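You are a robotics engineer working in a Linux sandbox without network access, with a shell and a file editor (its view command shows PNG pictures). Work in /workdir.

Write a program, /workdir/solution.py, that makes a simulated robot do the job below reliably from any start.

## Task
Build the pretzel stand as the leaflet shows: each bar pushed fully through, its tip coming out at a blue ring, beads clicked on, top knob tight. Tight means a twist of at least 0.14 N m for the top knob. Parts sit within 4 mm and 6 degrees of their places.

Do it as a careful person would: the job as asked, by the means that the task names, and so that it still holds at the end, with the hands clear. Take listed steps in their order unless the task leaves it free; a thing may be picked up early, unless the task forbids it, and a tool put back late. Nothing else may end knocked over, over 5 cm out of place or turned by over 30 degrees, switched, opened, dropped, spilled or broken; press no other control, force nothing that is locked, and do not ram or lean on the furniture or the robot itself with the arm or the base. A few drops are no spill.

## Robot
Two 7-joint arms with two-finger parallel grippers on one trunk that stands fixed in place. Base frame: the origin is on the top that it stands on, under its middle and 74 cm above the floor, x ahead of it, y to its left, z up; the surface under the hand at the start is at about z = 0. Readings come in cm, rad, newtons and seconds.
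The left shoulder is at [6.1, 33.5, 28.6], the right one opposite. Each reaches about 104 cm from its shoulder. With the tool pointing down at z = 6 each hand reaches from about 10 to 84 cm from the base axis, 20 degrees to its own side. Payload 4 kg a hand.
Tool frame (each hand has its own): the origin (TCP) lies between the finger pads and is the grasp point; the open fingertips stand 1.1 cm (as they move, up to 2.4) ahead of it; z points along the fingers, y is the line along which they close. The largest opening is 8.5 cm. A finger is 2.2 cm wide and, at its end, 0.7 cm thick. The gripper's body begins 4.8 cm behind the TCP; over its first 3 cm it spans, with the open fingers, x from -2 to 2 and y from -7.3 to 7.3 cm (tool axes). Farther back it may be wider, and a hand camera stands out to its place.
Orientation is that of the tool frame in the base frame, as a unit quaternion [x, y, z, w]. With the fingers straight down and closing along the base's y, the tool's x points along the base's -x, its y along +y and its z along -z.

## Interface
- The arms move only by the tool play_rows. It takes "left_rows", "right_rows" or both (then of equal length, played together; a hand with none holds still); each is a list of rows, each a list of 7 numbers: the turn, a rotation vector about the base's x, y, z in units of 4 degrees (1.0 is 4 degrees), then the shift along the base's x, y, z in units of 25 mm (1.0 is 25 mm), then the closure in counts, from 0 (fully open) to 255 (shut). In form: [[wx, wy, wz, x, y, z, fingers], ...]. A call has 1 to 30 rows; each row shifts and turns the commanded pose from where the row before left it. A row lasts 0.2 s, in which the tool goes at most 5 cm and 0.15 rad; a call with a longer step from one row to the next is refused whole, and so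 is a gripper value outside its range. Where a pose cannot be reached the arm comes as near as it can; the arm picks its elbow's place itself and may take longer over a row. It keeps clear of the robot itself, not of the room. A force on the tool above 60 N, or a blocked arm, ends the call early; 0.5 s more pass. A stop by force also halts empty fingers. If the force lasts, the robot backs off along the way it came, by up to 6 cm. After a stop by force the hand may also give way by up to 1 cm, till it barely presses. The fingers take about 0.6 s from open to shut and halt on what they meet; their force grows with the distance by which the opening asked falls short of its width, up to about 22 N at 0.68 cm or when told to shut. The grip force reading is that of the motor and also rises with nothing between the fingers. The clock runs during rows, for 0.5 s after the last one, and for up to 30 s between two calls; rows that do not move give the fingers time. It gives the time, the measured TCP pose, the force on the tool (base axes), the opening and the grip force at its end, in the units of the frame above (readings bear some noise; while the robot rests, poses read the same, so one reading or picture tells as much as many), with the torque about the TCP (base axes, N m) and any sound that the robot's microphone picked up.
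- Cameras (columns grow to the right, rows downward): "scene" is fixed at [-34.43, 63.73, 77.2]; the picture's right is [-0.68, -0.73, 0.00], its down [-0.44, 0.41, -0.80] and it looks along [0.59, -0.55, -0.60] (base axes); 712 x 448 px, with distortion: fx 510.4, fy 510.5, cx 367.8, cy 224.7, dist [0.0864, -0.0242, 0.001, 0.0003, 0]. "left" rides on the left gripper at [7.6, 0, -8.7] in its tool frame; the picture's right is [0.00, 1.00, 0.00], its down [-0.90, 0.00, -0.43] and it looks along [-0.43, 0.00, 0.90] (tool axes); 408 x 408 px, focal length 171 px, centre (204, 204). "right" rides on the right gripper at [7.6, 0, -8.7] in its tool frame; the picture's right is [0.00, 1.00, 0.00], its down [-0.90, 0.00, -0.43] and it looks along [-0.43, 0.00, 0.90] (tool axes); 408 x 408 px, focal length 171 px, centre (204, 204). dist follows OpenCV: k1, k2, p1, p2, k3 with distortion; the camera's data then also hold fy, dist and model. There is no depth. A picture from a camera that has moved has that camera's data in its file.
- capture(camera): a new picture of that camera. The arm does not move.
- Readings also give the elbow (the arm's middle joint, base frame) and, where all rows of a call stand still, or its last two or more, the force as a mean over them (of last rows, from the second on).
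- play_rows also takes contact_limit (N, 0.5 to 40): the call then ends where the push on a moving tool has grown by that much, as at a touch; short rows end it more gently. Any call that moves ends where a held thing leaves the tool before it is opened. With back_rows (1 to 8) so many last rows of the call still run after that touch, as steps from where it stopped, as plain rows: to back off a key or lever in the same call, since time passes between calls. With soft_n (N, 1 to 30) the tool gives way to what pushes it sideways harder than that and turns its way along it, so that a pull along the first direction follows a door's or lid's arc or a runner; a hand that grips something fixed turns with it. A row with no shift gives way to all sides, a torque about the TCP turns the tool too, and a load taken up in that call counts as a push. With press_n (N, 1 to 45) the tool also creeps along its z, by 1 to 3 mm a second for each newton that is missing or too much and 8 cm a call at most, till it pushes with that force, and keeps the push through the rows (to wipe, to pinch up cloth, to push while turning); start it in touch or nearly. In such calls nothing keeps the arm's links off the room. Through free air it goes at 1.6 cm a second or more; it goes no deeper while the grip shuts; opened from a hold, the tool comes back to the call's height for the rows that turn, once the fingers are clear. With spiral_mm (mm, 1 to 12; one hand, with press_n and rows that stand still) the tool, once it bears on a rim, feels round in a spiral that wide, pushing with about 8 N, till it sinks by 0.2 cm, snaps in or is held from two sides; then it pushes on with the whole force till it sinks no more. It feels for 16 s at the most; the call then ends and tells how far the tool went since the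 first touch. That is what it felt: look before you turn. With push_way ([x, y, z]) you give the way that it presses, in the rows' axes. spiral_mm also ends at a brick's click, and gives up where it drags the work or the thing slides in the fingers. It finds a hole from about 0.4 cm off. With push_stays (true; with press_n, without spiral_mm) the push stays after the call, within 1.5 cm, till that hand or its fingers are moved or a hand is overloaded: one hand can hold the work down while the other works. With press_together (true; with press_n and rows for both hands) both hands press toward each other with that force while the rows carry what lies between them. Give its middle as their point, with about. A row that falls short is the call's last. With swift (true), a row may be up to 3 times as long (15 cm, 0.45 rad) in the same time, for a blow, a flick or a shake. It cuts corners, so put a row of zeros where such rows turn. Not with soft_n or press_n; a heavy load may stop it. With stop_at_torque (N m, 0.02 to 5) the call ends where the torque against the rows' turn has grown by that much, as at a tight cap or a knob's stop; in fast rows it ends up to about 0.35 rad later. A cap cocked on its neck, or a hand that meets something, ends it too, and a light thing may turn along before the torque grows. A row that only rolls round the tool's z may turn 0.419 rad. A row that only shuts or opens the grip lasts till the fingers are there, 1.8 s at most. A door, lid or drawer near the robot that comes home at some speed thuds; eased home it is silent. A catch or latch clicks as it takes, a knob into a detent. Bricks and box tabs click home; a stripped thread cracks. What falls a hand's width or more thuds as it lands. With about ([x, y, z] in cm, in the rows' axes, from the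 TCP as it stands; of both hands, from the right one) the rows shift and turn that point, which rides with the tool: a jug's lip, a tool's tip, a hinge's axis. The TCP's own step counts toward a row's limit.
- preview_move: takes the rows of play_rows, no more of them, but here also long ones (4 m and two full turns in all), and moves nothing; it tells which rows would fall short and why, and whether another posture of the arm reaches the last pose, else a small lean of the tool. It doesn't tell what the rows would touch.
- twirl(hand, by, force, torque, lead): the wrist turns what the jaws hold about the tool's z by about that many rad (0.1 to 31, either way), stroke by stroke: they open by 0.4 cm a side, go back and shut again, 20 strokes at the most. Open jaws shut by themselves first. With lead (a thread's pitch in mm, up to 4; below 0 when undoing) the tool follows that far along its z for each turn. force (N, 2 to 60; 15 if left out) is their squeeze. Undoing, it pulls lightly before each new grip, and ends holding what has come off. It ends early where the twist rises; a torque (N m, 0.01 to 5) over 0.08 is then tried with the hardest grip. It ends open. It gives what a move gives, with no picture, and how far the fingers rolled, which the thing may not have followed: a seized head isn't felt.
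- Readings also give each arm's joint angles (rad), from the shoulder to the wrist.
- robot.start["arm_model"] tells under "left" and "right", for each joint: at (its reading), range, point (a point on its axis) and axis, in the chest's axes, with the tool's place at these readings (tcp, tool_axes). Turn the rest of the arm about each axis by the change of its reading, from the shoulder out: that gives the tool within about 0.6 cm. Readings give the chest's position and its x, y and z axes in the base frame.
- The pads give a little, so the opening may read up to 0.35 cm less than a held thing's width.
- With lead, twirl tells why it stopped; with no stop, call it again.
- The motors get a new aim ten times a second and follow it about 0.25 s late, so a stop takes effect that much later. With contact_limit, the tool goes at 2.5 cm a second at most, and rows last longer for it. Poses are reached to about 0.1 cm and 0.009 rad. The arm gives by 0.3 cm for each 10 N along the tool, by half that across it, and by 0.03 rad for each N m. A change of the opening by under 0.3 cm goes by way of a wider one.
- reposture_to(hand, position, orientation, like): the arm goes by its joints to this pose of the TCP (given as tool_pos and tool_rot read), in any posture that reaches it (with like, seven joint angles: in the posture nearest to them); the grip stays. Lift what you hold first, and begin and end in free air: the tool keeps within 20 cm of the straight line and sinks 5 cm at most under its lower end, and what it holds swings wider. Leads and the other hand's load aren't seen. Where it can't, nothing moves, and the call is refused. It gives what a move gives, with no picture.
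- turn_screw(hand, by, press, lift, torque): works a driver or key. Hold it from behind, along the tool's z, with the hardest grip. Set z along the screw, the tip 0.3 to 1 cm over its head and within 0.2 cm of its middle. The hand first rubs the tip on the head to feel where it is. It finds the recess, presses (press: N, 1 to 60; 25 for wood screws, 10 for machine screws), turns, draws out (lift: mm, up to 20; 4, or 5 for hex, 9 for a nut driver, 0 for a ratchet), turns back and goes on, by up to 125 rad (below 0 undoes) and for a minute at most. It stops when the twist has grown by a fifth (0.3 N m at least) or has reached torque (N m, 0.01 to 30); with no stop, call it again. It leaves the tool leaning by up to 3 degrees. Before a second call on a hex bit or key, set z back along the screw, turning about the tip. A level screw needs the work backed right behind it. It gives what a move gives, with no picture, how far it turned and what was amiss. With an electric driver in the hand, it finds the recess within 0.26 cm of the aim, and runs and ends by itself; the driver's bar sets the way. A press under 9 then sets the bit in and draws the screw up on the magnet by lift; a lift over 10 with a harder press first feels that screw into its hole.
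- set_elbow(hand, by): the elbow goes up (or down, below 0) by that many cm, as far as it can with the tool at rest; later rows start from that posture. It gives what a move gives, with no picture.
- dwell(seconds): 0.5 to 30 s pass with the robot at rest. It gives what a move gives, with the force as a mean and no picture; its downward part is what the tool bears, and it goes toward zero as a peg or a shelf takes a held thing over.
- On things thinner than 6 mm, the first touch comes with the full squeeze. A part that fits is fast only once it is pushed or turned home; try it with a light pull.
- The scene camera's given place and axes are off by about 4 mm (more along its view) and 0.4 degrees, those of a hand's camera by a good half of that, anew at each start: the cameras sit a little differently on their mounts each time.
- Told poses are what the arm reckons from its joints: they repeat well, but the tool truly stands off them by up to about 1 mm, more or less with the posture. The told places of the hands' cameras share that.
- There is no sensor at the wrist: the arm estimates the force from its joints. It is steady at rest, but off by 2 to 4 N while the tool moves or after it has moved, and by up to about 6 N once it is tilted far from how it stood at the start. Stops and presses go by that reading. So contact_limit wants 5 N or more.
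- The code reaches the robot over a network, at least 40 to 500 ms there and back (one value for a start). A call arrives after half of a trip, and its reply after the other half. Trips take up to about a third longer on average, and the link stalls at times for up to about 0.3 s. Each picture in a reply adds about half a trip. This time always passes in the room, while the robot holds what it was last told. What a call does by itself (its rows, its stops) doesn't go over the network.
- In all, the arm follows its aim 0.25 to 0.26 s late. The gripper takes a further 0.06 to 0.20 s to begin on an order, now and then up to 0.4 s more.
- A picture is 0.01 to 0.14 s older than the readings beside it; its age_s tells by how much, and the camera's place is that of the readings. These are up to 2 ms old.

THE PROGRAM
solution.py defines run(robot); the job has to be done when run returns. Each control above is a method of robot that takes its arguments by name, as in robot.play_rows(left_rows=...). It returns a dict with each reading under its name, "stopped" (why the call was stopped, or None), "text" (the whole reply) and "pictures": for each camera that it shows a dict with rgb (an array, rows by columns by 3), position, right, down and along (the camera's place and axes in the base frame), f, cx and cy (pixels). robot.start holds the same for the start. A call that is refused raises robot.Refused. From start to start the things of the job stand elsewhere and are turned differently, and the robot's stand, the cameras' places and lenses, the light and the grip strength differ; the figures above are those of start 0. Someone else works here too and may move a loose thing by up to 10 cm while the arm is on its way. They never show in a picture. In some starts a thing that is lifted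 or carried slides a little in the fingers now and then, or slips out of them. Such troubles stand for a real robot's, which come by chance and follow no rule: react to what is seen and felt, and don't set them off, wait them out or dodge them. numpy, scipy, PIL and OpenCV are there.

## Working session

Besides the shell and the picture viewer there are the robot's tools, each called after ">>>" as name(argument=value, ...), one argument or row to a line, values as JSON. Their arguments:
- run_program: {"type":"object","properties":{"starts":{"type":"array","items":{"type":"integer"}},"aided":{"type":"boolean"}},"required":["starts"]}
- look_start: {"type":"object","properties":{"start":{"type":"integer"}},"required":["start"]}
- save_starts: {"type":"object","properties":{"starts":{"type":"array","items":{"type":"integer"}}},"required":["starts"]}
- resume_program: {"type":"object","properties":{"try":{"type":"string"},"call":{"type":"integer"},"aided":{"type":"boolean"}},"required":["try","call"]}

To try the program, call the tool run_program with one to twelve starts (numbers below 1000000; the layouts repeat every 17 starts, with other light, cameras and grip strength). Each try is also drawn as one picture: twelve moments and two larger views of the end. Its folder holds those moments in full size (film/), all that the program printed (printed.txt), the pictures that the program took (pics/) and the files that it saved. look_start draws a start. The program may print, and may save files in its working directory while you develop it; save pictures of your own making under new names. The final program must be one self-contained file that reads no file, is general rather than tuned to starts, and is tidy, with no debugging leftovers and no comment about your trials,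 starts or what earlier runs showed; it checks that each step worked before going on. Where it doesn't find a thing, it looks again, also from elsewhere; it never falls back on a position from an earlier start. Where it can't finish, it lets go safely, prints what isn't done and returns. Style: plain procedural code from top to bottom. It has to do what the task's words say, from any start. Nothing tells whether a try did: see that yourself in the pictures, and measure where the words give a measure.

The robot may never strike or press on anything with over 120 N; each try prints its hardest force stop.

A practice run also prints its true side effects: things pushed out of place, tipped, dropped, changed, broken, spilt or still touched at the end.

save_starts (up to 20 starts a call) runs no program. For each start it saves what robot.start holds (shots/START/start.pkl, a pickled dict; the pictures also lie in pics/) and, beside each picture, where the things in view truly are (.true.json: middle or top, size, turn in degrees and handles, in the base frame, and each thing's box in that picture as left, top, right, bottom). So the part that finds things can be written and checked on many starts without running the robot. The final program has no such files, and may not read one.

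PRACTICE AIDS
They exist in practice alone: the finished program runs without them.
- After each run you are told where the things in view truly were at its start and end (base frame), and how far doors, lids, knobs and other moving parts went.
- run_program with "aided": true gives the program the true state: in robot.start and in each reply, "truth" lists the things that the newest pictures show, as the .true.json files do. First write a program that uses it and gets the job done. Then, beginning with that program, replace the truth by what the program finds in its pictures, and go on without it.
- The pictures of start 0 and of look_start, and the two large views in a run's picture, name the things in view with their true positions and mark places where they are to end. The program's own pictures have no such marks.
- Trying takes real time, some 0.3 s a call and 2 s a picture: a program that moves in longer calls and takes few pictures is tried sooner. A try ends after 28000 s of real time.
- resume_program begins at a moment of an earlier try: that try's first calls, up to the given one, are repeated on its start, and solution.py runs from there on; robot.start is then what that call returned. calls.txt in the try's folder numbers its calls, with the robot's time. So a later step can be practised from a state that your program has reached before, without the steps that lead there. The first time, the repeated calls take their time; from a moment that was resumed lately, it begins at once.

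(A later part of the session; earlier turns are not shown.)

```bash
cd /workdir && sed -n '421,$p' job.py
```

```text
def set_bar(k):
    """Pushes a bar fully through hole k: a new one, or one that hangs in there already. The right hand stays on the post."""
    if state.seated:
        bar = state.seated[0]
        confirm([side_view(k, 0)], {state.stand: STAND_DOUBT, bar: [0.3, 0.3, 0.5, 2, 2, 0]})
        hold_post(k)
        if short_of_seat(bar, k) < 0.3:
            return
        open_to("left", KINDS["bar"].opening)
        go("left", [Record(cost=0, course=[bar.pose @ BAR_GRIP @ shift(0, 0, d) for d in (-6, 0)])], touched=[state.stand, bar])
        take("left", bar, bar.pose @ BAR_GRIP)
        settle("left", at_hole(k, short_of_seat(bar, k)))
    else:
        thread_bar(k)
    bar, way = state.load["left"], (state.stand.pose @ entry(k))[:3, 2]
    for _ in range(5):
        if short_of_seat(bar, k) > 0.3:
            glide("left", (short_of_seat(bar, k) + 0.3) * way, pace=0.4, limit=9)
        if short_of_seat(bar, k) > 0.4:
            wiggle("left", way, 0.35)
    open_to("left", KINDS["bar"].opening)
    withdraw("left")
    state.seated = [bar, *state.seated[1:]]
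    if short_of_seat(bar, k) > 0.7:
        raise Trouble("the bar stuck in its hole")


def pushes(bar, fingers, distance):
    """Options for pushing an end of a bar by this distance with the side of the shut fingers."""
    way = -np.sign(fingers[2, 3]) * Z
    return [Record(cost=abs(a) / 30, course=[bar @ turn(Z, a) @ shift(way * step) @ fingers for step in (-2, distance)])
            for a in (0, 25, -25, 50, -50, 70, -70)]


def push(hand, options, limit):
    """Makes one of these pushes. Tells whether it met limit N."""
    open_to(hand, 0)
    option = go(hand, options, touched=[state.stand, *state.seated])
    settle(hand, option.course[0] @ shift(-1.2, 0, 0))
    return not glide(hand, *gap(tool(hand), option.course[1]), pace=0.15, limit=limit)


def ease_off(hand, way):
    glide(hand, 0.9 * way, pace=0.1, limit=None)
    glide(hand, 1.6 * way, limit=None)


def set_bead(bar, bead):
    """Presses the bead in the right hand onto the tip of a bar whose head is backed by the left hand."""

    def before_tip(roll, *place):
        return carried("right", bar.pose @ shift(0, 0, 12.55) @ shift(place) @ turn(Z, roll))

    def depth_on_tip():
        return 12.55 - (inverse(bar.pose) @ bead.pose)[2, 3] - (tool("left")[:3, 3] - backed) @ way

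    for offset in ([0, 0], [0, 0], [0.25, 0], [-0.25, 0], [0, 0.25], [0, -0.25]):
        option = go("right", [Record(cost=abs(roll) / 15, roll=roll, course=[before_tip(roll, *place) for place in places])
                              for roll, side in product(range(-45, 46, 15), (8, -8))
                              for places in [[(7, side, -3.5), (7, -side, -3.5), (0, 0, 2.5), (0, 0, -1.5)]]], touched=[bar])
        views = [look("right")]
        move("right", option.course[1], None)
        views.append(look("right"))
        confirm(views, {bar: [0.3, 0.3, 0.3, 1.5, 1.5, 0]})
        confirm(views[1:], held("right"))
        way, backed = -bar.pose[:3, 2], tool("left")[:3, 3]
        move("right", before_tip(option.roll, 0, 0, 2.5), None)
        settle("right", before_tip(option.roll, *offset, 0.6))
        glide("right", 2.2 * way, pace=0.15, limit=6)
        if depth_on_tip() > 0.3 and not state.snapped:
            glide("right", 1.3 * way, pace=0.15, limit=14)
        if state.snapped or depth_on_tip() > 0.45:
            break
        glide("right", -3 * way, limit=None)
    else:
        raise Trouble("the bead did not go onto the bar")
    glide("right", -0.4 * way, pace=0.25, limit=None)
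    open_to("right", 4)
    withdraw("right")
    bead.pose = bar.pose @ shift(0, 0, 11.5)
    state.seated.append(bead)


def stand_shape(seats):
    """The shape of the post with the parts of these seats on it."""
    return SHAPES["post"] + [piece(part.colour, apply(SEATS[n][1], part.corners))
                             for n in seats for part in SHAPES[SEATS[n][0]] if part.facing is None]


def secure():
    """From now on the seated parts count as one body with the stand."""
    for thing in state.seated:
        state.stand.balls = np.vstack([state.stand.balls, placed(SEATS[state.secured][1], thing.balls)])
        state.things.remove(thing)
        state.secured += 1
    state.stand.shape = stand_shape(range(1, state.secured))
    state.seated, state.snapped = [], False


def out_of_seat(k):
    """How far bar k stands out on its head's side, and how far its bead stands off its tip."""
    views, seats = [side_view(k, depth) for depth in (-3, 6)], (2 * k + 1, 2 * k + 2)
    confirm(views, {state.stand: STAND_DOUBT})
    rest = copy(state.stand, shape=stand_shape(n for n in range(1, state.secured) if n not in seats))
    bar, bead = (new_thing(SEATS[n][0], state.stand.pose @ SEATS[n][1]) for n in seats)
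    confirm(views, {bar: [0.2, 0.2, 0.5, 1.5, 1.5, 0], bead: [0.3, 0.3, 0.5, 0, 0, 0]}, [rest])
    head, tip = short_of_seat(bar, k), short_of_seat(bead, k) + 11.5
    return (head + tip) / 2, head - tip


def see_home(k):
    """Makes sure that bar k is fully through; if it has slid back a little, it is pushed home. Tells whether it was home."""
    for tries, allowed in enumerate((0.17, 0.25, 0.3, 0.3)):
        if out_of_seat(k)[0] < allowed:
            return tries == 0
        hole = state.stand.pose @ entry(k)
        options = pushes(hole, BACKING, 0.4 + 0.15 * tries)
        hands = HANDS if hole[1, 2] < 0.5 else HANDS[::-1]
        hand = next((hand for hand in hands if rank(hand, options, [state.stand, *state.seated], [other(hand)], 0)), hands[0])
        park(other(hand))
        push(hand, options, 6)
        ease_off(hand, -hole[:3, 2])
        park(hand)
    raise Trouble("a bar is not fully through")


def build_level(k):
    """Bar k goes through the post and its bead is clicked on."""
    turn_stand(k)
    if len(state.seated) < 2:
        state.snapped = False
        make_ready("bead")
    set_bar(k)
    bar, hole = state.seated[0], state.stand.pose @ entry(k)
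    push("left", pushes(hole, BACKING, 0.7), 6)
    bar.pose, backing = hole, tool("left")
    open_to("right", 5.5)
    withdraw("right")
    if len(state.seated) < 2:
        fetch(make_ready("bead"))
        if np.linalg.norm(gap(tool("left"), backing)[0]) > 0.5:
            open_to("left", 0)
            go("left", [Record(cost=0, course=[shift(-2 * hole[:3, 2]) @ backing, backing])], touched=[bar])
            settle("left", backing)
        set_bead(bar, state.load["right"])
    pressed = state.snapped
    if not pressed:
        pressed = push("right", pushes(bar.pose, PUSHING, 2), 19)
        glide("right", 2.5 * hole[:3, 2], limit=None)
    glide("left", 0.5 * hole[:3, 2], pace=0.15, limit=None)
    ease_off("left", -hole[:3, 2])
    park("left")
    state.seated[1].pose = bar.pose @ shift(0, 0, 11.5)
    if not state.snapped and not (pressed and out_of_seat(k)[1] < 0.15):
        raise Trouble("the bead has not clicked home")
    see_home(k)
    secure()


# ---------------------------------------------------------------- the knob

def screw_on_knob():
    """Screws the knob tight while the left hand keeps the stand from turning by the head of the top bar."""
    stand = state.stand
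    turn_stand(3)
    knob = state.seated[0] if state.seated else make_ready("knob")
    park("left")
    if state.seated:
        open_to("right", 5.2)
    else:
        fetch(knob)
    bar = stand.pose @ entry(3)
    open_to("left", 4.5)
    option = go("left", [Record(cost=abs(lean - 80) / 20 + abs(roll) / 90, grip=hold, course=[bar @ hold @ shift(0, 0, -5), bar @ hold])
                         for lean in (80, 90, 65) for roll in (0, 180) for hold in [steadying(lean, roll)]], touched=[stand])
    confirm([look("left")], {stand: STAND_DOUBT})
    settle("left", stand.pose @ entry(3) @ option.grip)
    shut_on("left", 2.3)
    top = frame(apply(stand.pose, [0, 0, 27.6]), Z, bar[:3, 2])
    go("right", [Record(cost=abs(np.cos(np.radians(a))), course=[top @ turn(Z, a) @ shift(0, 0, z) @ KNOB_GRIP for z in (4, 0)])
                 for a in range(0, 360, 30)], touched=[stand, knob])
    if state.seated:
        confirm([look("right"), look("left")], {stand: STAND_DOUBT, knob: [0.3, 0.3, 0.3, 0, 0, 0]})
        settle("right", frame(knob.pose[:3, 3], Z, -tool("right")[:3, 0]) @ KNOB_GRIP)
    else:
        for _ in range(2):
            confirm([look("right"), look("left")], {stand: STAND_DOUBT, **held("right")})
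            settle("right", shift(apply(stand.pose, [0, 0, 28.3]) - knob.pose[:3, 3]) @ tool("right"))
        glide("right", -1.5 * Z, pace=0.15, limit=5)
        state.load["right"], state.seated = None, [knob]
    for _ in range(6):
        reply = call("twirl", hand="right", by=12, force=20, torque=0.25, lead=1.0)
        if reply["stopped"]:
            break
    state.closure["right"] = 0
    open_to("right", 5.5)
    withdraw("right")
    knob.pose = stand.pose @ SEATS[-1][1]
    confirm([look("left"), look("right")], {stand: STAND_DOUBT, knob: [0.2, 0.2, 0.4, 0, 0, 0]})
    open_to("left", 4.5)
    withdraw("left")
    if "torque asked for" not in str(reply["stopped"]) or (inverse(stand.pose) @ knob.pose)[2, 3] > 26.8 + 0.3:
        raise Trouble("the knob is not tight on the post")
    secure()


# ---------------------------------------------------------------- the whole job

def begin(robot):
    state.robot, state.reading = robot, robot.start
    state.arms, state.chest = robot.start["arm_model"], np.array(robot.start["chest position"])
    state.closure = {hand: 0 for hand in HANDS}
    state.load = {hand: None for hand in HANDS}
    state.mount = {hand: Record(pose=np.eye(4), shape=None, known=False) for hand in HANDS}
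    state.things, state.seated, state.clutter = [], [], np.zeros((0, 4))
    state.room = state.stand = state.site = None
    state.secured = state.troubles = state.variety = 0
    state.snapped = False
    state.table_tone = {}
    state.leaflet = np.array([plane(-X, 25 * X), plane(Z, 28 * Z)])
    state.random = np.random.default_rng(0)


def get_bearings():
    """Raises both hands and finds the table's edges from there."""
    for hand in HANDS:
        glide(hand, (HIGH - tool(hand)[2, 3]) * Z, limit=None)
    find_room(shares([look(hand) for hand in HANDS], 0))


def let_go():
    """Frees both hands: holds are opened, loads are laid down."""
    for hand in HANDS:
        if not state.load[hand]:
            if read(hand, "opening") > 0.5:
                open_to(hand, min(8.5, read(hand, "opening") + 2))
            if clearance(hand, read(hand, "joint angles")[None], obstacles(hand), read(hand, "opening")) < 1:
                withdraw(hand)
    for hand in HANDS:
        if state.load[hand]:
            put_down(hand)


def build():
    if not state.stand:
        set_post()
    if state.secured == 1 and not state.seated:
        slide_stand()
    for k in range(4):
        if state.secured == 1 + 2 * k:
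            build_level(k)
    if state.secured < len(SEATS):
        screw_on_knob()
    park("left")
    for _ in range(3):
        if all([see_home(k) for k in range(4)]):
            break
    park("right")


def give_up():
    """Frees and clears the hands as far as that can be done, and tells what is left undone."""
    for _ in range(3):
        with suppress(Trouble, state.robot.Refused):
            if state.room is not None:
                let_go()
                for hand in HANDS:
                    park(hand)
            break
    steps = ["the post", *[f"{kind} {k + 1}" for k in range(4) for kind in ("bar", "bead")], "the top knob", "the last check of the bars"]
    print(f"Not done: {', '.join(steps[state.secured:])}.")


def run(robot):
    begin(robot)
    while state.troubles < 20:
        try:
            if state.room is None:
                get_bearings()
            let_go()
            survey()
            build()
            print("The pretzel stand is built.")
            return
        except (Trouble, robot.Refused) as trouble:
            print(f"Trouble: {trouble}.")
            state.troubles += 1
            state.variety = 0.5
    give_up()
```

```bash
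cd /workdir && cat dbg.py t1.py mk.sh; cat tmp/ev.py; echo ------; cat tmp/ev3.py; echo ------; cat tmp/ex.py; echo -----; cat tmp/lg.py; cat tmp/cl.sh; cat tmp/cv.py; ls; ls runs 2>/dev/null | tail -20
```

```text
# ---- debugging hooks (practice only)
import pickle, time, sys, traceback
np.set_printoptions(precision=2,suppress=True,linewidth=200)
DBG=Record(n=0,t0=time.time(),maxtrouble=99)
def log(*a): print(DBG.n,*a,file=open('log.txt','a'))
def who(k=2):
    f=sys._getframe(k); out=[]
    while f and len(out)<3:
        n=f.f_code.co_name
        if n not in('call','play','<genexpr>','<listcomp>','travel','wrapped','<module>','run'): out.append(n)
        f=f.f_back
    return '<'.join(out)
_call=call
def call(name,**kw):
    try: r=_call(name,**kw)
    except state.robot.Refused as e:
        DBG.n+=1; log('REFUSED',name,e,{k:np.round(v,2).tolist() if isinstance(v,list) else v for k,v in kw.items() if 'rows' not in k}); raise
    DBG.n+=1
    ex={k:v for k,v in r.items() if not (k.startswith(('left','right','chest','pictures')) or k in('t','text','truth','taken')) and v}
    h=kw.get('hand') or ('left' if 'left_rows' in kw else 'right')
    if name!='capture':
        print(DBG.n,who(),h[0],r['t'],r[h+'_tool_pos'],'F',r[h+'_force'],'T',r[h+'_torque'],'op',r[h+'_opening'],'q',np.round(r[h+'_joint angles'],2).tolist(),{k:v for k,v in kw.items() if k not in('left_rows','right_rows','hand','position','orientation','like')} or '',ex or '',file=open('calls.log','a'))
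    if ex: log('  !',who(),h[0],'F',r.get(h+'_force'),str(ex)[:130])
    return r
_look=look
def look(hand):
    v=_look(hand); v.n=DBG.n; v.truth=state.reading.get("truth")
    d=dict(vars(v)); d['rgb']=v.rgb.astype(np.uint8); d['cover']=v.cover.astype(np.float16); d['mount']=vars(v.mount).copy(); d['reading']={k:x for k,x in state.reading.items() if k not in('pictures','text')}
    d['cover']=cv2.imencode('.png',np.minimum(v.cover*50,60000).astype(np.uint16))[1]
    pickle.dump(d,open(f'v{v.n:04d}.pkl','wb')); return v
class Pk(pickle.Pickler):
    def reducer_override(self,o):
        if isinstance(o,Record): return (__import__('argparse').Namespace,(),vars(o))
        return NotImplemented
def dump(o,name):
    with open(name,'wb') as f: Pk(f).dump(o)
def snapshot(): return {k:v for k,v in vars(state).items() if k not in('robot','reading','arms')}
MID={'post':11.85,'bar':0.93,'foot':-1.5,'bead':0,'knob':0}
def truth_error(t,views):
    c=apply(t.pose,[0,0,MID[t.kind]]); cand=[np.array(x['centre']) for x in (views[-1].truth or []) if x['name'].split()[-1]==t.kind and 'centre' in x]
    if cand: return np.round(min((c-x for x in cand),key=np.linalg.norm),2)
_confirm=confirm
def confirm(views,doubts,others=None):
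    old={t:t.pose.copy() for t in doubts}
    dump(dict(views=[v.n for v in views],doubts=list(doubts.items()),things=state.things,stand=state.stand,others=others),f'c{DBG.n:04d}.pkl')
    try: _confirm(views,doubts,others)
    finally:
        o=''
        for t in doubts:
            d=inverse(old[t])@t.pose; o+=f" | {t.kind} m{t.match:.2f} {t.pose[:3,3]} d{d[:3,3]} r{np.round(np.degrees(Rotation.from_matrix(d[:3,:3]).as_rotvec()),1)}"
            e=truth_error(t,views)
            if e is not None: o+=f" E{e}"
        log('  confirm',who().split('<')[0],[v.n for v in views],o)
def staged(name,save=False):
    f=globals()[name]
    def wrapped(*a,**k):
        if save: dump(snapshot(),f'state{DBG.n:04d}.pkl')
        log('==' if save else '-',name,*[getattr(x,'kind',x) for x in a if isinstance(x,(int,str,Record))],'t',state.reading['t'],'cpu',round(time.process_time()),'real',round(time.time()-DBG.t0))
        try: return f(*a,**k)
        except Trouble as e:
            if not hasattr(e,'told'): e.told=1; log('TROUBLE',e,[x.name+':'+str(x.lineno) for x in traceback.extract_tb(e.__traceback__) if x.name!='wrapped'][-4:])
            raise
    globals()[name]=wrapped
for _n in ('survey','set_post','slide_stand','build_level','screw_on_knob','let_go'): staged(_n,True)
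_out_of_seat=out_of_seat
def out_of_seat(k):
    r=_out_of_seat(k); T=state.reading.get('truth') or []; post=[x for x in T if 'post' in x['name']]
    log('  OUT',k,np.round(r,2),[(round((x['centre'][2]-13.5)/4),round(float(np.hypot(*(np.array(x['centre'])-post[0]['centre'])[:2])-.55),2),x['tilt']) for x in T if post and 'hanging' in x['name'] and x['centre'][2]>12],post and (post[0]['centre'],post[0]['tilt'])); return r
for _n in ('set_bar','set_bead','turn_stand','push','wiggle','see_home','shift_aside','examine','put_down','secure'): staged(_n)
_find_things=find_things
def find_things(views):
    r=_find_things(views); log('  found',r,' '.join(f"{t.kind}{np.round(t.pose[:3,3],1).tolist()}m{t.match:.2f}".replace(' ','')+('S' if t is state.stand or t in state.seated else '' if t.upright else '?') for t in state.things),'clutter',len(state.clutter)); return r
_choose_site=choose_site
def choose_site():
    s=_choose_site(); log('  site',s.pose[:2,3],round(heading(s.pose[:3,0])),[t.kind for t in s.in_way]); return s
def revive(o,memo):
    import argparse
    if id(o) in memo: return memo[id(o)]
    if isinstance(o,argparse.Namespace):
        r=memo[id(o)]=Record(); vars(r).update({k:revive(v,memo) for k,v in vars(o).items()}); return r
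    if isinstance(o,(list,tuple)): return type(o)(revive(x,memo) for x in o)
    if isinstance(o,dict): return {k:revive(v,memo) for k,v in o.items()}
    return o
def load_state(robot,blob):
    import base64,zlib
    begin(robot); vars(state).update(revive(pickle.loads(zlib.decompress(base64.b64decode(blob[1]))),{})); DBG.n=blob[0]
class Stop(Exception): pass
_let_go=let_go
def let_go():
    if state.troubles>DBG.maxtrouble: dump(snapshot(),f'state{DBG.n:04d}.pkl'); raise Stop()
    _let_go()
_run=run
def run(robot):
    try: _run(robot)
    except Stop: log('STOPPED')
    except Exception: log(traceback.format_exc()); dump(snapshot(),f'state{DBG.n:04d}.pkl')
    log('END t',state.reading['t'],'cpu',round(time.process_time()),'real',round(time.time()-DBG.t0),'troubles',state.troubles)
DBG.maxtrouble=5
#!/bin/bash
cd /workdir; cat "$@" > solution.py; python3 -m py_compile solution.py && echo built
# evaluates recorded confirms against truth
exec(open('/workdir/tmp/cv.py').read().split("if __name__")[0])
import re
MID={'post':11.85,'bar':0.93,'foot':-1.5,'bead':0,'knob':0}
def err(t,v):
    c=apply(t.pose,[0,0,MID[t.kind]]); cand=[np.array(x['centre']) for x in (v.truth or []) if x['name'].split()[-1]==t.kind and 'centre' in x]
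    return min((c-x for x in cand),key=np.linalg.norm) if cand else np.full(3,np.nan)
def cases(runs,stage):
    for run in runs:
        for l in open(f'/workdir/runs/{run}/log.txt'):
            m=re.match(r'(\d+) +confirm (\w+) (\[.*?\])(.*)',l)
            if m and re.search(stage,m[2]+m[3]+m[4]): yield run,int(m[1]),m[2]
R=[f'031_start{s}' for s in (1,3,8,10,11)]+['030_start10','030_start11']
if __name__=='__main__':
    for run,n,st in cases(R,r'thread_bar\[\d+, '):
        o=f'{run[4:]:8}{n:4}'
        for a in (0,0.3,0.6):
            TINTS['wood']=(1+a/3,a/3,-1+a/3)
            vs,d=loadc(run,n)
            try: confirm(vs,d)
            except Trouble: pass
            bar,post=d; e=err(bar,vs[-1])-err(post,vs[-1]); o+=f' | {bar.match:.2f} {post.match:.2f} {e[0]:+.2f} {e[1]:+.2f} {e[2]:+.2f}'
        print(o.replace('0.','.'))
------
exec(open('/workdir/tmp/ev.py').read().split("if __name__=='__main__':\n    for run")[0])
R+=['030_start1','030_start3','030_start8']
TS=eval(sys.argv[1])
for run,n,st in cases(R,r'knob m'):
    o=f'{run[4:]:8}{n:4} {st[:6]:6}'
    for t in TS:
        TINTS['brown']=t
        vs,d=loadc(run,n); k=[x for x in d if x.kind=='knob'][0]
        e0=err(k,vs[-1])
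        if t is TS[0]: o+=f' z{k.pose[2,3]:4.1f} {e0[0]:+.2f} {e0[1]:+.2f} {e0[2]:+.2f}'
        fit(vs,d,{near: None for thing in d for near in neighbours(thing)})
        e=err(k,vs[-1]); o+=f' | {k.match:.2f} {e[0]:+.2f} {e[1]:+.2f} {e[2]:+.2f}'
    print(o.replace('0.','.'))
------
exec(open('/workdir/tmp/ev.py').read().split("if __name__=='__main__':\n    for run")[0])
import os
def exams(run):
    L=open(f'/workdir/runs/{run}/log.txt').read().split('\n'); out=[]
    for i,l in enumerate(L):
        m=re.match(r'(\d+) - examine (\w+)',l)
        if m:
            a=int(m[1]); b=next(int(x.split()[0]) for x in L[i+1:] if re.match(r'\d+ (-|==|TROUBLE| +confirm)',x))
            ns=[n for n in range(a+1,b+1) if os.path.exists(f'/workdir/runs/{run}/v{n:04d}.pkl')][:3]
            vs=[lv(f'/workdir/runs/{run}/v{n:04d}.pkl') for n in ns]
            c=[x for v in vs for x in v.truth if x['name'].split()[-1]==m[2] and x['centre'][2]<5]
            T=min(c,key=lambda x:sum(np.linalg.norm(project(v,[x['centre']])[0][0]-[204,160]) for v in vs))
            out.append((a,m[2],vs,T))
    return out
if __name__=='__main__':
    ims=[]
    for run in sys.argv[1:]:
        for a,kind,vs,T in exams(run):
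            print(run,a,kind,[v.n for v in vs],T)
            ims+=[zoom(v,T['centre'],2.2,170) for v in vs]+[np.zeros((170,170,3),np.uint8)]*(3-len(vs))
    grid(ims,6)
-----
import sys,re
run=sys.argv[1]; a=int(sys.argv[2]) if len(sys.argv)>2 else 0; b=int(sys.argv[3]) if len(sys.argv)>3 else 9999; pat=sys.argv[4] if len(sys.argv)>4 else ''
for l in open(f'/workdir/runs/{run}/log.txt'):
    m=re.match(r'(\d+) ',l)
    if m and not a<=int(m[1])<=b: continue
    if pat and not re.search(pat,l): continue
    l=re.sub(r" cpu \d+ real \d+","",l); l=re.sub(r"\{'stopped': .stopped in row (\d+) \(\w+ hand\): the force on the tool changed by as much as was asked",r"STOP r\1",l); l=re.sub(r"; the com.*","",l)
    l=re.sub(r"\[\s+","[",l); l=re.sub(r"\s+\]","]",l); l=re.sub(r" +"," ",l); l=l.replace('-0. ','0 ').replace('-0.]','0]').replace('0. ','0 ') if False else l
    l=re.sub(r"(?<![\d.])-?0\.(?=[ \]])","0",l); l=re.sub(r"(?<![\d])0\.(?=\d)",".",l); l=re.sub(r" r\[0 0 0\]","",l); l=re.sub(r"\{'hand.*","",l); l=l.replace('confirm ','').replace('glide<','')
    print(l.rstrip()[:330])
#!/bin/bash
awk -v a=$2 -v b=$3 '$1>=a && $1<=b' /workdir/runs/$1/calls.log | sed -e 's/ q \[[^]]*\]//' -e 's/ T \[[^]]*\]//' -e "s/{'contact_limit': \([0-9]*\)}/L\1/" -e "s/{'stopped': .stopped in row \([0-9]*\) ([a-z]* hand): the force on the tool changed by as much as was asked/STOP r\1/" -e 's/; the com.*//' -e 's/glide<//' -e 's/, / /g' | grep -v -E "${4:-try_to_go}" | cut -c1-190
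# usage: cv.py run n [half] : shows the confirm's inputs (top) and refit (bottom)
exec(open('/workdir/tmp/off.py').read())
def loadc(run,n):
    offline(0); c=unp(f'/workdir/runs/{run}/c{n:04d}.pkl'); vs=[lv(f'/workdir/runs/{run}/v{k:04d}.pkl') for k in c['views']]
    for v in vs: v.mount=next(w.mount for w in vs if w.hand==v.hand)
    state.things,state.stand=c['things'],c['stand']; return vs,dict(c['doubts'])
if __name__=='__main__':
    vs,doubts=loadc(sys.argv[1],int(sys.argv[2])); half=float(sys.argv[3]) if len(sys.argv)>3 else 0
    th=list(doubts); c=apply(th[0].pose,[0,0,float(sys.argv[4]) if len(sys.argv)>4 else 0]); S=500 if len(vs)>1 else 600
    def show(v):
        if half: return zoom(v,c,half,S,things=th,others=state.things)
        return zoom(v,apply(v.pose,[0,0,10]),10*204/v.focal,S,things=th,others=state.things)
    ims=[show(v) for v in vs]
    try: confirm(vs,doubts)
    except Trouble as e: print(e)
    print([(t.kind,round(t.match,2),t.pose[:3,3]) for t in th])
    grid(ims+[show(v) for v in vs],max(2,len(vs)))
__pycache__
arm.py
core.py
dbg.py
e1.py
e2.py
e3.py
e3lib.py
e4.py
e5.py
e6.py
e7.py
e8.py
exp.py
job.py
lib0.py
mk.sh
old
pics
runs
see.py
shots
solution.py
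st.py
start0
state_.py
t1.py
tmp
029_start0
029_start2
029_start3
029_start5
030_start1
030_start10
030_start11
030_start3
030_start8
031_start1
031_start10
031_start11
031_start3
031_start8
032_start1
032_start10
032_start11
032_start13
032_start3
032_start6
```

```bash
cd /workdir && cat tmp/dry.py; cat tmp/ev4.py; cat st.py
```

```text
exec(open('/workdir/tmp/off.py').read())
import time,os,traceback
VERB=os.environ.get('V')
def dry():
    g=globals(); D=Record(n=0,t=0,aim={})
    def call(name,**k):
        D.n+=1; stopped=None
        if name=='reposture_to':
            D.t+=1+2.7*abs(read(k['hand'],'joint angles')-k['like']).max(); setq(k['hand'],k['like'])
        if name=='play_rows':
            h='left' if 'left_rows' in k else 'right'; T=tool(h); q=read(h,'joint angles')
            for r in k[h+'_rows']:
                T=T.copy(); T[:3,:3]=Rotation.from_rotvec(np.radians(4*np.array(r[:3]))).as_matrix()@T[:3,:3]; T[:3,3]+=2.5*np.array(r[3:6])
                q,ok=solve(h,T[None],q[None],8); q=q[0]; D.t+=0.2
                if not ok[0] or not within_limits(h,q[None])[0]: print('   !! row short',h,q,[x.name for x in traceback.extract_stack()[-6:-2]]); break
            D.t+=0.7
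            setq(h,q,None if state.closure[h]==255 else 8.5-state.closure[h]/30)
        if name=='twirl': stopped='torque asked for'
        if k.get('contact_limit')==6 and 'right_rows' in k and state.load['right']: state.snapped=True
        for hand,load in state.load.items():
            if load: load.pose=tool(hand)@load.in_hand
        return {**state.reading,'stopped':stopped}
    def shut_on(hand,width): open_to(hand,0); state.reading[hand+'_opening']=width
    _open=g['open_to']
    def open_to(hand,width): _open(hand,width); state.reading[hand+'_opening']=width
    def confirm(views,doubts,others=None):
        for t in doubts: t.match=1
        if others and os.environ.get("PUSH"):
            D.c=getattr(D,"c",0)+1
            for t in doubts: t.pose=t.pose@shift(0,0,-.3*(D.c%2))
    def examine(thing): thing.upright=True
    def look(hand): D.n+=1; D.t+=0.5
    g.update(call=call,shut_on=shut_on,open_to=open_to,confirm=confirm,look=look,examine=examine)
    state.robot=Record(Refused=KeyError)
    for n in ('set_post','slide_stand','build_level','screw_on_knob','shift_aside','put_down','park','set_bar','set_bead'):
        def mk(n,f):
            def w(*a):
                if VERB or n in('shift_aside',): print('  -',n,[getattr(x,'kind',x) for x in a],round(D.t),round(time.process_time()))
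                return f(*a)
            return w
        g[n]=mk(n,g[n])
    return D
if __name__=='__main__':
  D=None
  for s in map(int,sys.argv[1:]):
    f=f'/workdir/tmp/found{s}.pkl'
    if os.path.exists(f):
        offline(s); vars(state).update(pickle.load(open(f,'rb')))
    else:
        t0=time.process_time(); vs=survey_views(s); ok=find_things(vs); print(s,ok,round(time.process_time()-t0),' '.join(f"{t.kind}{np.round(t.pose[:3,3],1).tolist()}m{t.match:.2f}".replace(' ','') for t in state.things),len(state.clutter))
        pickle.dump({k:v for k,v in vars(state).items() if k in('things','foot','table','room','leaflet','clutter')},open(f,'wb'))
    if D is None: D=dry()
    state.robot=Record(Refused=KeyError); D.n=D.t=0; t0=time.process_time()
    try:
        for hand in HANDS: glide(hand, (HIGH - tool(hand)[2, 3]) * Z, limit=None)
        build(); res='OK'
    except Trouble as e: res=f'TROUBLE {e} '+str([x.name+':'+str(x.lineno) for x in traceback.extract_tb(e.__traceback__) if x.name!='w'][-4:])
    print(s,res,'site',state.site and (state.site.pose[:2,3],round(heading(state.site.pose[:3,0]))),'calls',D.n,'t',round(D.t),'cpu',round(time.process_time()-t0),flush=True)
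exec(open('/workdir/tmp/ev.py').read().split("if __name__=='__main__':\n    for run")[0])
for run,n,st in cases(R,r'screw_on_knob\[\d+, '):
    o=f'{run[4:]:8}{n:4}'
    for mode in range(5):
        vs,d=loadc(run,n); k=[x for x in d if x.kind=='knob'][0]; s=state.stand
        vs=[v if v.hand==vs[0].hand else copy(v,mount=copy(v.mount)) for v in vs]
        m={v.mount:[.15]*3+[.1]*3 for v in vs if v.hand!=vs[0].hand}
        full=SHAPES['post']+[piece(p.colour,apply(seat,p.corners)) for kind,seat in SEATS[1:9] for p in SHAPES[kind] if p.facing is None]
        oth=[state.things[0]]
        s.pose=frame([*apply(s.pose,[0,0,20])[:2],3],Z,s.pose[:3,0])
        if mode==0: s.shape=full
        if mode in(1,2,3,4): s.shape=SHAPES['post']; oth+=[copy(s,shape=full[len(SHAPES['post']):])]
        if mode>=2: d[s]=[.3,.3,.03,.2,.2,2]
        if mode==3: vs=[v for v in vs if v.hand=='right']; m={}
        if mode==4: s.shape=full; oth=oth[:1]
        fit(vs,{**d,**m},oth)
        top=apply(s.pose,[0,0,25]); T=next(x for v in vs for x in v.truth if 'post' in x['name'])
        e=top-[*T['centre'][:2],28]-err(k,vs[-1]); o+=f' | {s.match:.2f} {k.match:.2f} {e[0]:+.2f} {e[1]:+.2f} {e[2]:+.2f}'
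    print(o.replace('0.','.'))
import sys,base64,zlib
p=sys.argv[1]
open('/workdir/state_.py','w').write(f"\nSTATE=({int(p[-8:-4])},{base64.b64encode(zlib.compress(open(p,'rb').read())).decode()!r})\n")
```

```bash
cd /workdir && cat tmp/off.py; cp job.py old/job_ctx6.py; cp core.py old/core_ctx6.py; cp arm.py old/arm_ctx6.py; cp see.py old/see_ctx6.py; export OMP_NUM_THREADS=1 OPENBLAS_NUM_THREADS=1; python3 tmp/ex.py 032_start1 032_start11
```

```text
import pickle,glob,sys,json
exec(open('/workdir/core.py').read()); exec(open('/workdir/arm.py').read()); exec(open('/workdir/see.py').read()); exec(open('/workdir/job.py').read())
np.set_printoptions(precision=2,suppress=True,linewidth=200)
M0={'left':nudge(np.r_[-0.082,-0.161,0.15,np.radians([0.205,0.143,0.103])]),'right':nudge(np.r_[-0.052,0.164,0.298,np.radians([0.182,-0.121,-0.047])])}
import argparse,types
def revive(o,memo):
    if id(o) in memo: return memo[id(o)]
    if isinstance(o,(argparse.Namespace,types.SimpleNamespace)):
        r=memo[id(o)]=Record(); vars(r).update({k:revive(v,memo) for k,v in vars(o).items()}); return r
    if isinstance(o,(list,tuple)): return type(o)(revive(x,memo) for x in o)
    if isinstance(o,dict): return {k:revive(v,memo) for k,v in o.items()}
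    return o
def unp(p): return revive(pickle.load(open(p,'rb')),{})
def lv(p):
    v=Record(**unp(p))
    if isinstance(v.mount,dict): v.mount=Record(**v.mount); v.cover=cv2.imdecode(v.cover,-1).astype(np.float32)/50
    v.rgb=v.rgb.astype(np.float32); v.cover=v.cover.astype(np.float32); v.pose=v.base@v.mount.pose; return v
def zoom(v,centre,half,size=700,lines=(),things=(),others=()):
    p,d=project(v,[centre]); r=half*v.focal/d[0]; s=size/(2*r); o=p[0]-r
    A=np.array([[s,0,-s*o[0]],[0,s,-s*o[1]]]); im=cv2.warpAffine(np.clip(v.rgb[...,::-1],0,255).astype(np.uint8),A,(size,size),flags=cv2.INTER_CUBIC)
    for L in lines:
        for q in (project(v,L)[0]-o)*s: cv2.circle(im,tuple(np.round(q).astype(int)),1,(0,255,0),-1)
    if things:
      for e in measure(v,things,[o for o in others if o not in things],1.5,defaultdict(float)):
        for q,of,st in zip((e.pixels-o)*s,e.offset,e.strength): cv2.circle(im,tuple(np.round(q).astype(int)),1,(0,255,0) if st>8 and abs(of)<1 else (0,0,255),-1)
    return im
def grid(ims,cols,name='/workdir/tmp/a.png'):
    ims=list(ims)
    while len(ims)%cols: ims.append(np.zeros_like(ims[0]))
    cv2.imwrite(name,np.vstack([np.hstack(ims[i:i+cols]) for i in range(0,len(ims),cols)]))
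def old(p,hand=None):
    d=pickle.load(open(p,'rb'))
    return d
def shapefit(vs,make,p0,pose0,doubt,steps=None,others=()):
    from scipy.optimize import minimize
    def cost(p,ret=False):
        t=Record(shape=make(p),pose=pose0.copy(),doubt=doubt); fit(vs,[t,*others],reaches=(3,2,1.5))
        es=[e for v in vs for e in measure(v,[t,*others],2) if e.thing is t]; o=np.hstack([e.offset for e in es]); s=np.hstack([e.strength for e in es])
        c=np.mean(np.log(1+(o[s>10]/0.3)**2))
        return (t,c,np.median(abs(o[s>10]))) if ret else c
    r=minimize(cost,p0,method='Nelder-Mead',options=dict(maxfev=150,initial_simplex=np.vstack([p0,p0+0.1*np.eye(len(p0))])))
    t,c,m=cost(r.x,True); print(np.round(r.x,3),'pose',t.pose[:3,3],round(heading(t.pose[:3,0]),2),'cost',round(c,3),'from',round(cost(p0),3),'med',round(m,2),'match',round(t.match,2)); return t
def lv4(name,hand):
    p,_=pickle.load(open(f'/workdir/runs/004_start0/{name}.pkl','rb'))
    T=frame(p['position'],p['along'],np.array(p['right'])); cov=np.zeros((408,408),np.float32); cov[228:]=1
    v=Record(rgb=p['rgb'].astype(np.float32),base=T,mount=Record(pose=M0[hand],doubt=[0]*6),centre=np.array([203.5,203.5]),focal=p['f'],covered=cov); v.pose=v.base@v.mount.pose; return v
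def offline(start=0):
    st=pickle.load(open(f'/workdir/shots/{start}/start.pkl','rb'))
    begin(Record(start=st)); state.reading=dict(st); return st
def setq(hand,q,opening=None):
    q=np.array(q,float); T=kinematics(hand,q[None])[2][0]; r=state.reading
    r[hand+'_joint angles']=q; r[hand+'_tool_pos']=T[:3,3]; r[hand+'_tool_rot']=Rotation.from_matrix(T[:3,:3]).as_quat()
    if opening is not None: r[hand+'_opening']=opening
def full_stand(x,y,h,n=4):
    P=frame([x,y,3],Z,level(h)); th=[new_thing('foot',P),new_thing('post',P)]
    for k in range(n): th+=[new_thing('bar',P@entry(k)),new_thing('bead',P@entry(k)@shift(0,0,11.5))]
    return th
def fake():
    """travel without a robot"""
    def call(name,**k):
        if name=='reposture_to': setq(k['hand'],k['like'])
        for hand,load in state.load.items():
            if load: load.pose=tool(hand)@load.in_hand
        return {**state.reading,'stopped':None}
    globals()['call']=call
    state.robot=Record(Refused=KeyError)
RUNS={0:'026_start0',1:'026_start18',2:'026_start19',3:'026_start3',4:'026_start21',5:'026_start22',6:'026_start23',7:'026_start24',8:'026_start25',9:'026_start9',10:'027_start27',11:'026_start28',12:'027_start29',13:'027_start30',14:'027_start31',15:'027_start32',16:'027_start33'}
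def survey_views(s,n=12):
    offline(s); vs=[lv(f) for f in sorted(glob.glob(f'/workdir/runs/{RUNS[s]}/v*.pkl'))[:n]]
    for v in vs: v.mount=state.mount[v.hand]
    return vs
sys.path.insert(0,'/workdir/tmp'); from truth import truth
032_start1 485 bead [490, 494, 499] {'name': 'end bead', 'centre': [45.0, -54.1, 1.1], 'size': [2.3, 2.3, 2.1], 'yaw': -80.0, 'tilt': 138, 'foot_top_z': [-0.7, 2.9]}
032_start1 662 bead [666, 672, 677] {'name': 'end bead', 'centre': [30.9, -19.1, 1.1], 'size': [2.3, 2.3, 2.1], 'yaw': -97.0, 'tilt': 138, 'foot_top_z': [-0.6, 2.9]}
032_start1 694 bead [700, 704, 710] {'name': 'end bead', 'centre': [32.3, -18.1, 1.1], 'size': [2.3, 2.3, 2.1], 'yaw': 82.0, 'tilt': 180, 'foot_top_z': [0.0, 2.1]}
032_start1 735 bead [741, 745, 750] {'name': 'end bead', 'centre': [32.3, -18.1, 1.1], 'size': [2.3, 2.3, 2.1], 'yaw': 82.0, 'tilt': 180, 'foot_top_z': [0.0, 2.1]}
032_start1 768 bead [775, 778, 783] {'name': 'end bead', 'centre': [35.9, -23.4, 1.2], 'size': [2.3, 2.3, 2.1], 'yaw': 135.0, 'tilt': 81, 'foot_top_z': [-0.2, 2.5]}
032_start1 803 bead [808, 813, 817] {'name': 'end bead', 'centre': [33.6, -22.7, 1.1], 'size': [2.3, 2.3, 2.1], 'yaw': -137.0, 'tilt': 0, 'foot_top_z': [0.0, 2.1]}
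032_start11 638 knob [644, 646, 650] {'name': 'top knob', 'centre': [27.9, -26.1, 1.7], 'size': [3.5, 3.5, 3.6], 'yaw': 150.0, 'tilt': 97, 'foot_top_z': [-0.6, 3.9]}
032_start11 669 knob [677, 682, 687] {'name': 'top knob', 'centre': [36.8, -17.4, 1.8], 'size': [3.5, 3.5, 3.6], 'yaw': -107.0, 'tilt': 0, 'foot_top_z': [0.0, 3.6]}
```

View /workdir/tmp/a.png

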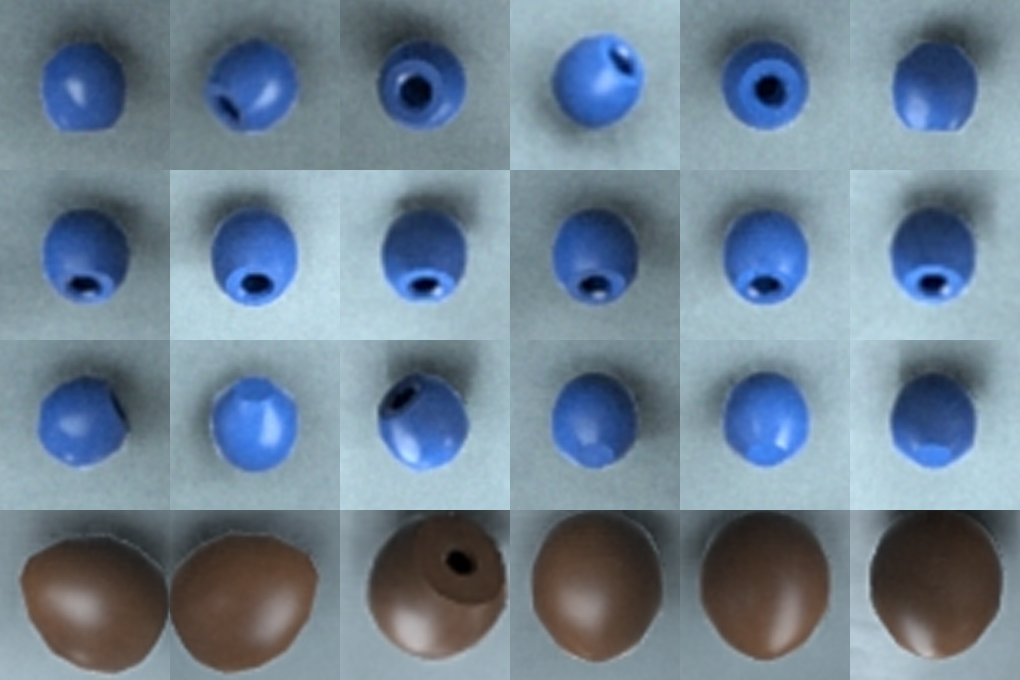

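```bash
cd /workdir && grep -H -E "slipped|thud|left the|leaves" runs/03*/log.txt runs/029*/log.txt | grep -v "^.*STATE" | cut -c1-260 | head -40
```

```text
runs/030_start11/log.txt:452   ! open_to<set_bead<build_level r F [-0.3, -1.2, -1.8] {'heard': 'thud'}
runs/031_start1/log.txt:103   ! try_to_go<go<set_post r F [-0.2, 1.6, 0.6] {'stopped': 'stopped (right hand): the held thing left the tool; the commanded pose is now the measured one', 'stopped (right hand
runs/031_start1/log.txt:103 TROUBLE the post slipped out of the right hand ['try_to_go:527', '<genexpr>:527', 'travel:512', 'check_load:602']
runs/031_start11/log.txt:696 TROUBLE the knob slipped out of the right hand ['try_to_go:527', '<genexpr>:527', 'travel:512', 'check_load:602']
runs/032_start1/log.txt:178   ! try_to_go<go<set_bead r F [-0.7, -0.4, 1.9] {'stopped': 'stopped (right hand): the held thing left the tool; the commanded pose is now the measured one', 'stopped (right hand
runs/032_start1/log.txt:178 TROUBLE the bead slipped out of the right hand ['try_to_go:537', '<genexpr>:537', 'travel:522', 'check_load:615']
runs/032_start11/log.txt:613 TROUBLE the knob slipped out of the right hand ['try_to_go:537', '<genexpr>:537', 'travel:522', 'check_load:615']
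runs/032_start6/log.txt:69   ! try_to_go<go<set_post r F [0.1, 1.8, 1.4] {'stopped': 'stopped (right hand): the held thing left the tool; the commanded pose is now the measured one', 'heard': 'thud', 'st
runs/032_start6/log.txt:69 TROUBLE the post slipped out of the right hand ['try_to_go:537', '<genexpr>:537', 'travel:522', 'check_load:615']
runs/032_start6/log.txt:407   ! try_to_go<go<set_bead r F [0.0, 0.1, 0.3] {'stopped': 'stopped (right hand): the held thing left the tool; the commanded pose is now the measured one', 'heard': 'thud, thud
runs/032_start6/log.txt:407 TROUBLE the bead slipped out of the right hand ['try_to_go:537', '<genexpr>:537', 'travel:522', 'check_load:615']
runs/032_start6/log.txt:408   ! glide<withdraw<let_go l F [0.8, 0.2, 0.1] {'heard': 'thud'}
```

```bash
cd /workdir && python3 tmp/lg.py 032_start1 0 2000 "TROUBLE|==|found|- (examine|shift|put)" | cut -c1-200 | head -70
```

```text
4 == let_go t 4.2
4 == survey t 4.2
27 found True foot[24.4,-12.0,3.0]m1.00 post[46.0,-3.5,1.5]m.91 bar[15.0,28.6,1.8]m.92 bar[30.3,27.0,1.8]m.91 bar[25.2,27.6,1.7]m.87 bar[20.0,28.1,1.8]m.91 knob[29.8,-29.4,1.8]m1.00 bead[19.3,-48.5,1.
52 found True foot[24.4,-12.0,3.0]m.96 post[46.0,-3.5,1.5]m.86 bar[14.9,28.5,1.9]m.90 bar[25.1,27.5,1.9]m.82 bar[30.3,27.0,2.0]m.89 bar[20.0,28.0,1.9]m.87 knob[29.7,-29.4,1.8]m.99 bead[19.2,-48.6,1.1]
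52 == set_post t 98.0
89 == slide_stand t 182.5
99 == build_level 0 t 211.0
178 TROUBLE the bead slipped out of the right hand ['try_to_go:537', '<genexpr>:537', 'travel:522', 'check_load:615']
178 == let_go t 383.2
179 == survey t 386.4
201 found True foot[35.0,1.7,3.0]m.81 post[34.9,1.7,3.1]m.80S bar[34.9,3.2,13.5]m.94S bar[15.0,28.5,2.1]m.92 bar[20.0,28.0,2.1]m.89 bar[25.2,27.5,2.0]m.89 knob[29.7,-29.4,1.8]m.94 bead[45.1,-54.2,1.0]
201 == build_level 0 t 421.4
261 == build_level 1 t 563.0
372 == build_level 2 t 790.0
474 == build_level 3 t 1010.3
485 - examine bead t 1041.9
533 TROUBLE the bar is not where it was expected ['set_bar:1350', 'thread_bar:1324', 'confirm:1673', 'confirm:945']
533 == let_go t 1136.7
535 - put_down left t 1142.1
541 == survey t 1155.4
565 found True foot[35.4,1.0,3.0]m.72 post[35.4,1.0,3.1]m.88S bar[35.5,37.9,1.0]m.99? knob[29.7,-29.4,1.8]m.98 bead[45.2,-54.2,1.0]m.91 clutter 51
565 == build_level 3 t 1200.4
632 TROUBLE the bead is not where it was expected ['fetch:1125', 'pick:1030', 'confirm:1673', 'confirm:945']
632 == let_go t 1359.9
633 - put_down right t 1363.8
638 == survey t 1375.8
662 found True foot[35.4,1.0,3.0]m.65 post[35.4,.9,3.0]m.80S bar[35.4,2.6,25.5]m.81S knob[29.6,-29.5,1.8]m.99 bead[30.8,-19.0,1.1]m.84? clutter 50
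662 == build_level 3 t 1413.1
662 - examine bead t 1413.1
677 - shift_aside bead t 1460.4
687 - put_down right t 1476.2
694 - examine bead t 1495.5
710 TROUBLE the bead is not where it was expected ['examine:965']
710 == let_go t 1531.3
710 == survey t 1531.3
735 found True foot[35.5,1.1,3.0]m.68 post[35.4,1.0,3.0]m.85S bar[35.4,2.6,25.6]m.92S knob[29.6,-29.4,1.8]m.99 bead[32.3,-18.0,1.1]m.85? clutter 64
735 == build_level 3 t 1579.6
735 - examine bead t 1579.6
750 - shift_aside bead t 1634.2
761 - put_down right t 1652.6
768 - examine bead t 1672.2
783 - shift_aside bead t 1702.5
794 - put_down right t 1725.9
803 - examine bead t 1749.2
846 TROUBLE the bead is not where it was expected ['fetch:1125', 'pick:1030', 'confirm:1673', 'confirm:945']
846 == let_go t 1842.7
847 - put_down right t 1846.5
852 == survey t 1856.6
876 found True foot[35.4,1.0,3.0]m.66 post[35.3,1.0,3.0]m.79S bar[35.4,2.6,25.6]m.89S knob[29.6,-29.4,1.8]m.93 bead[39.0,-19.9,1.1]m.95 clutter 103
876 == build_level 3 t 1896.5
936 == screw_on_knob t 2041.7
936 - shift_aside knob t 2041.7
947 - put_down right t 2063.0
```

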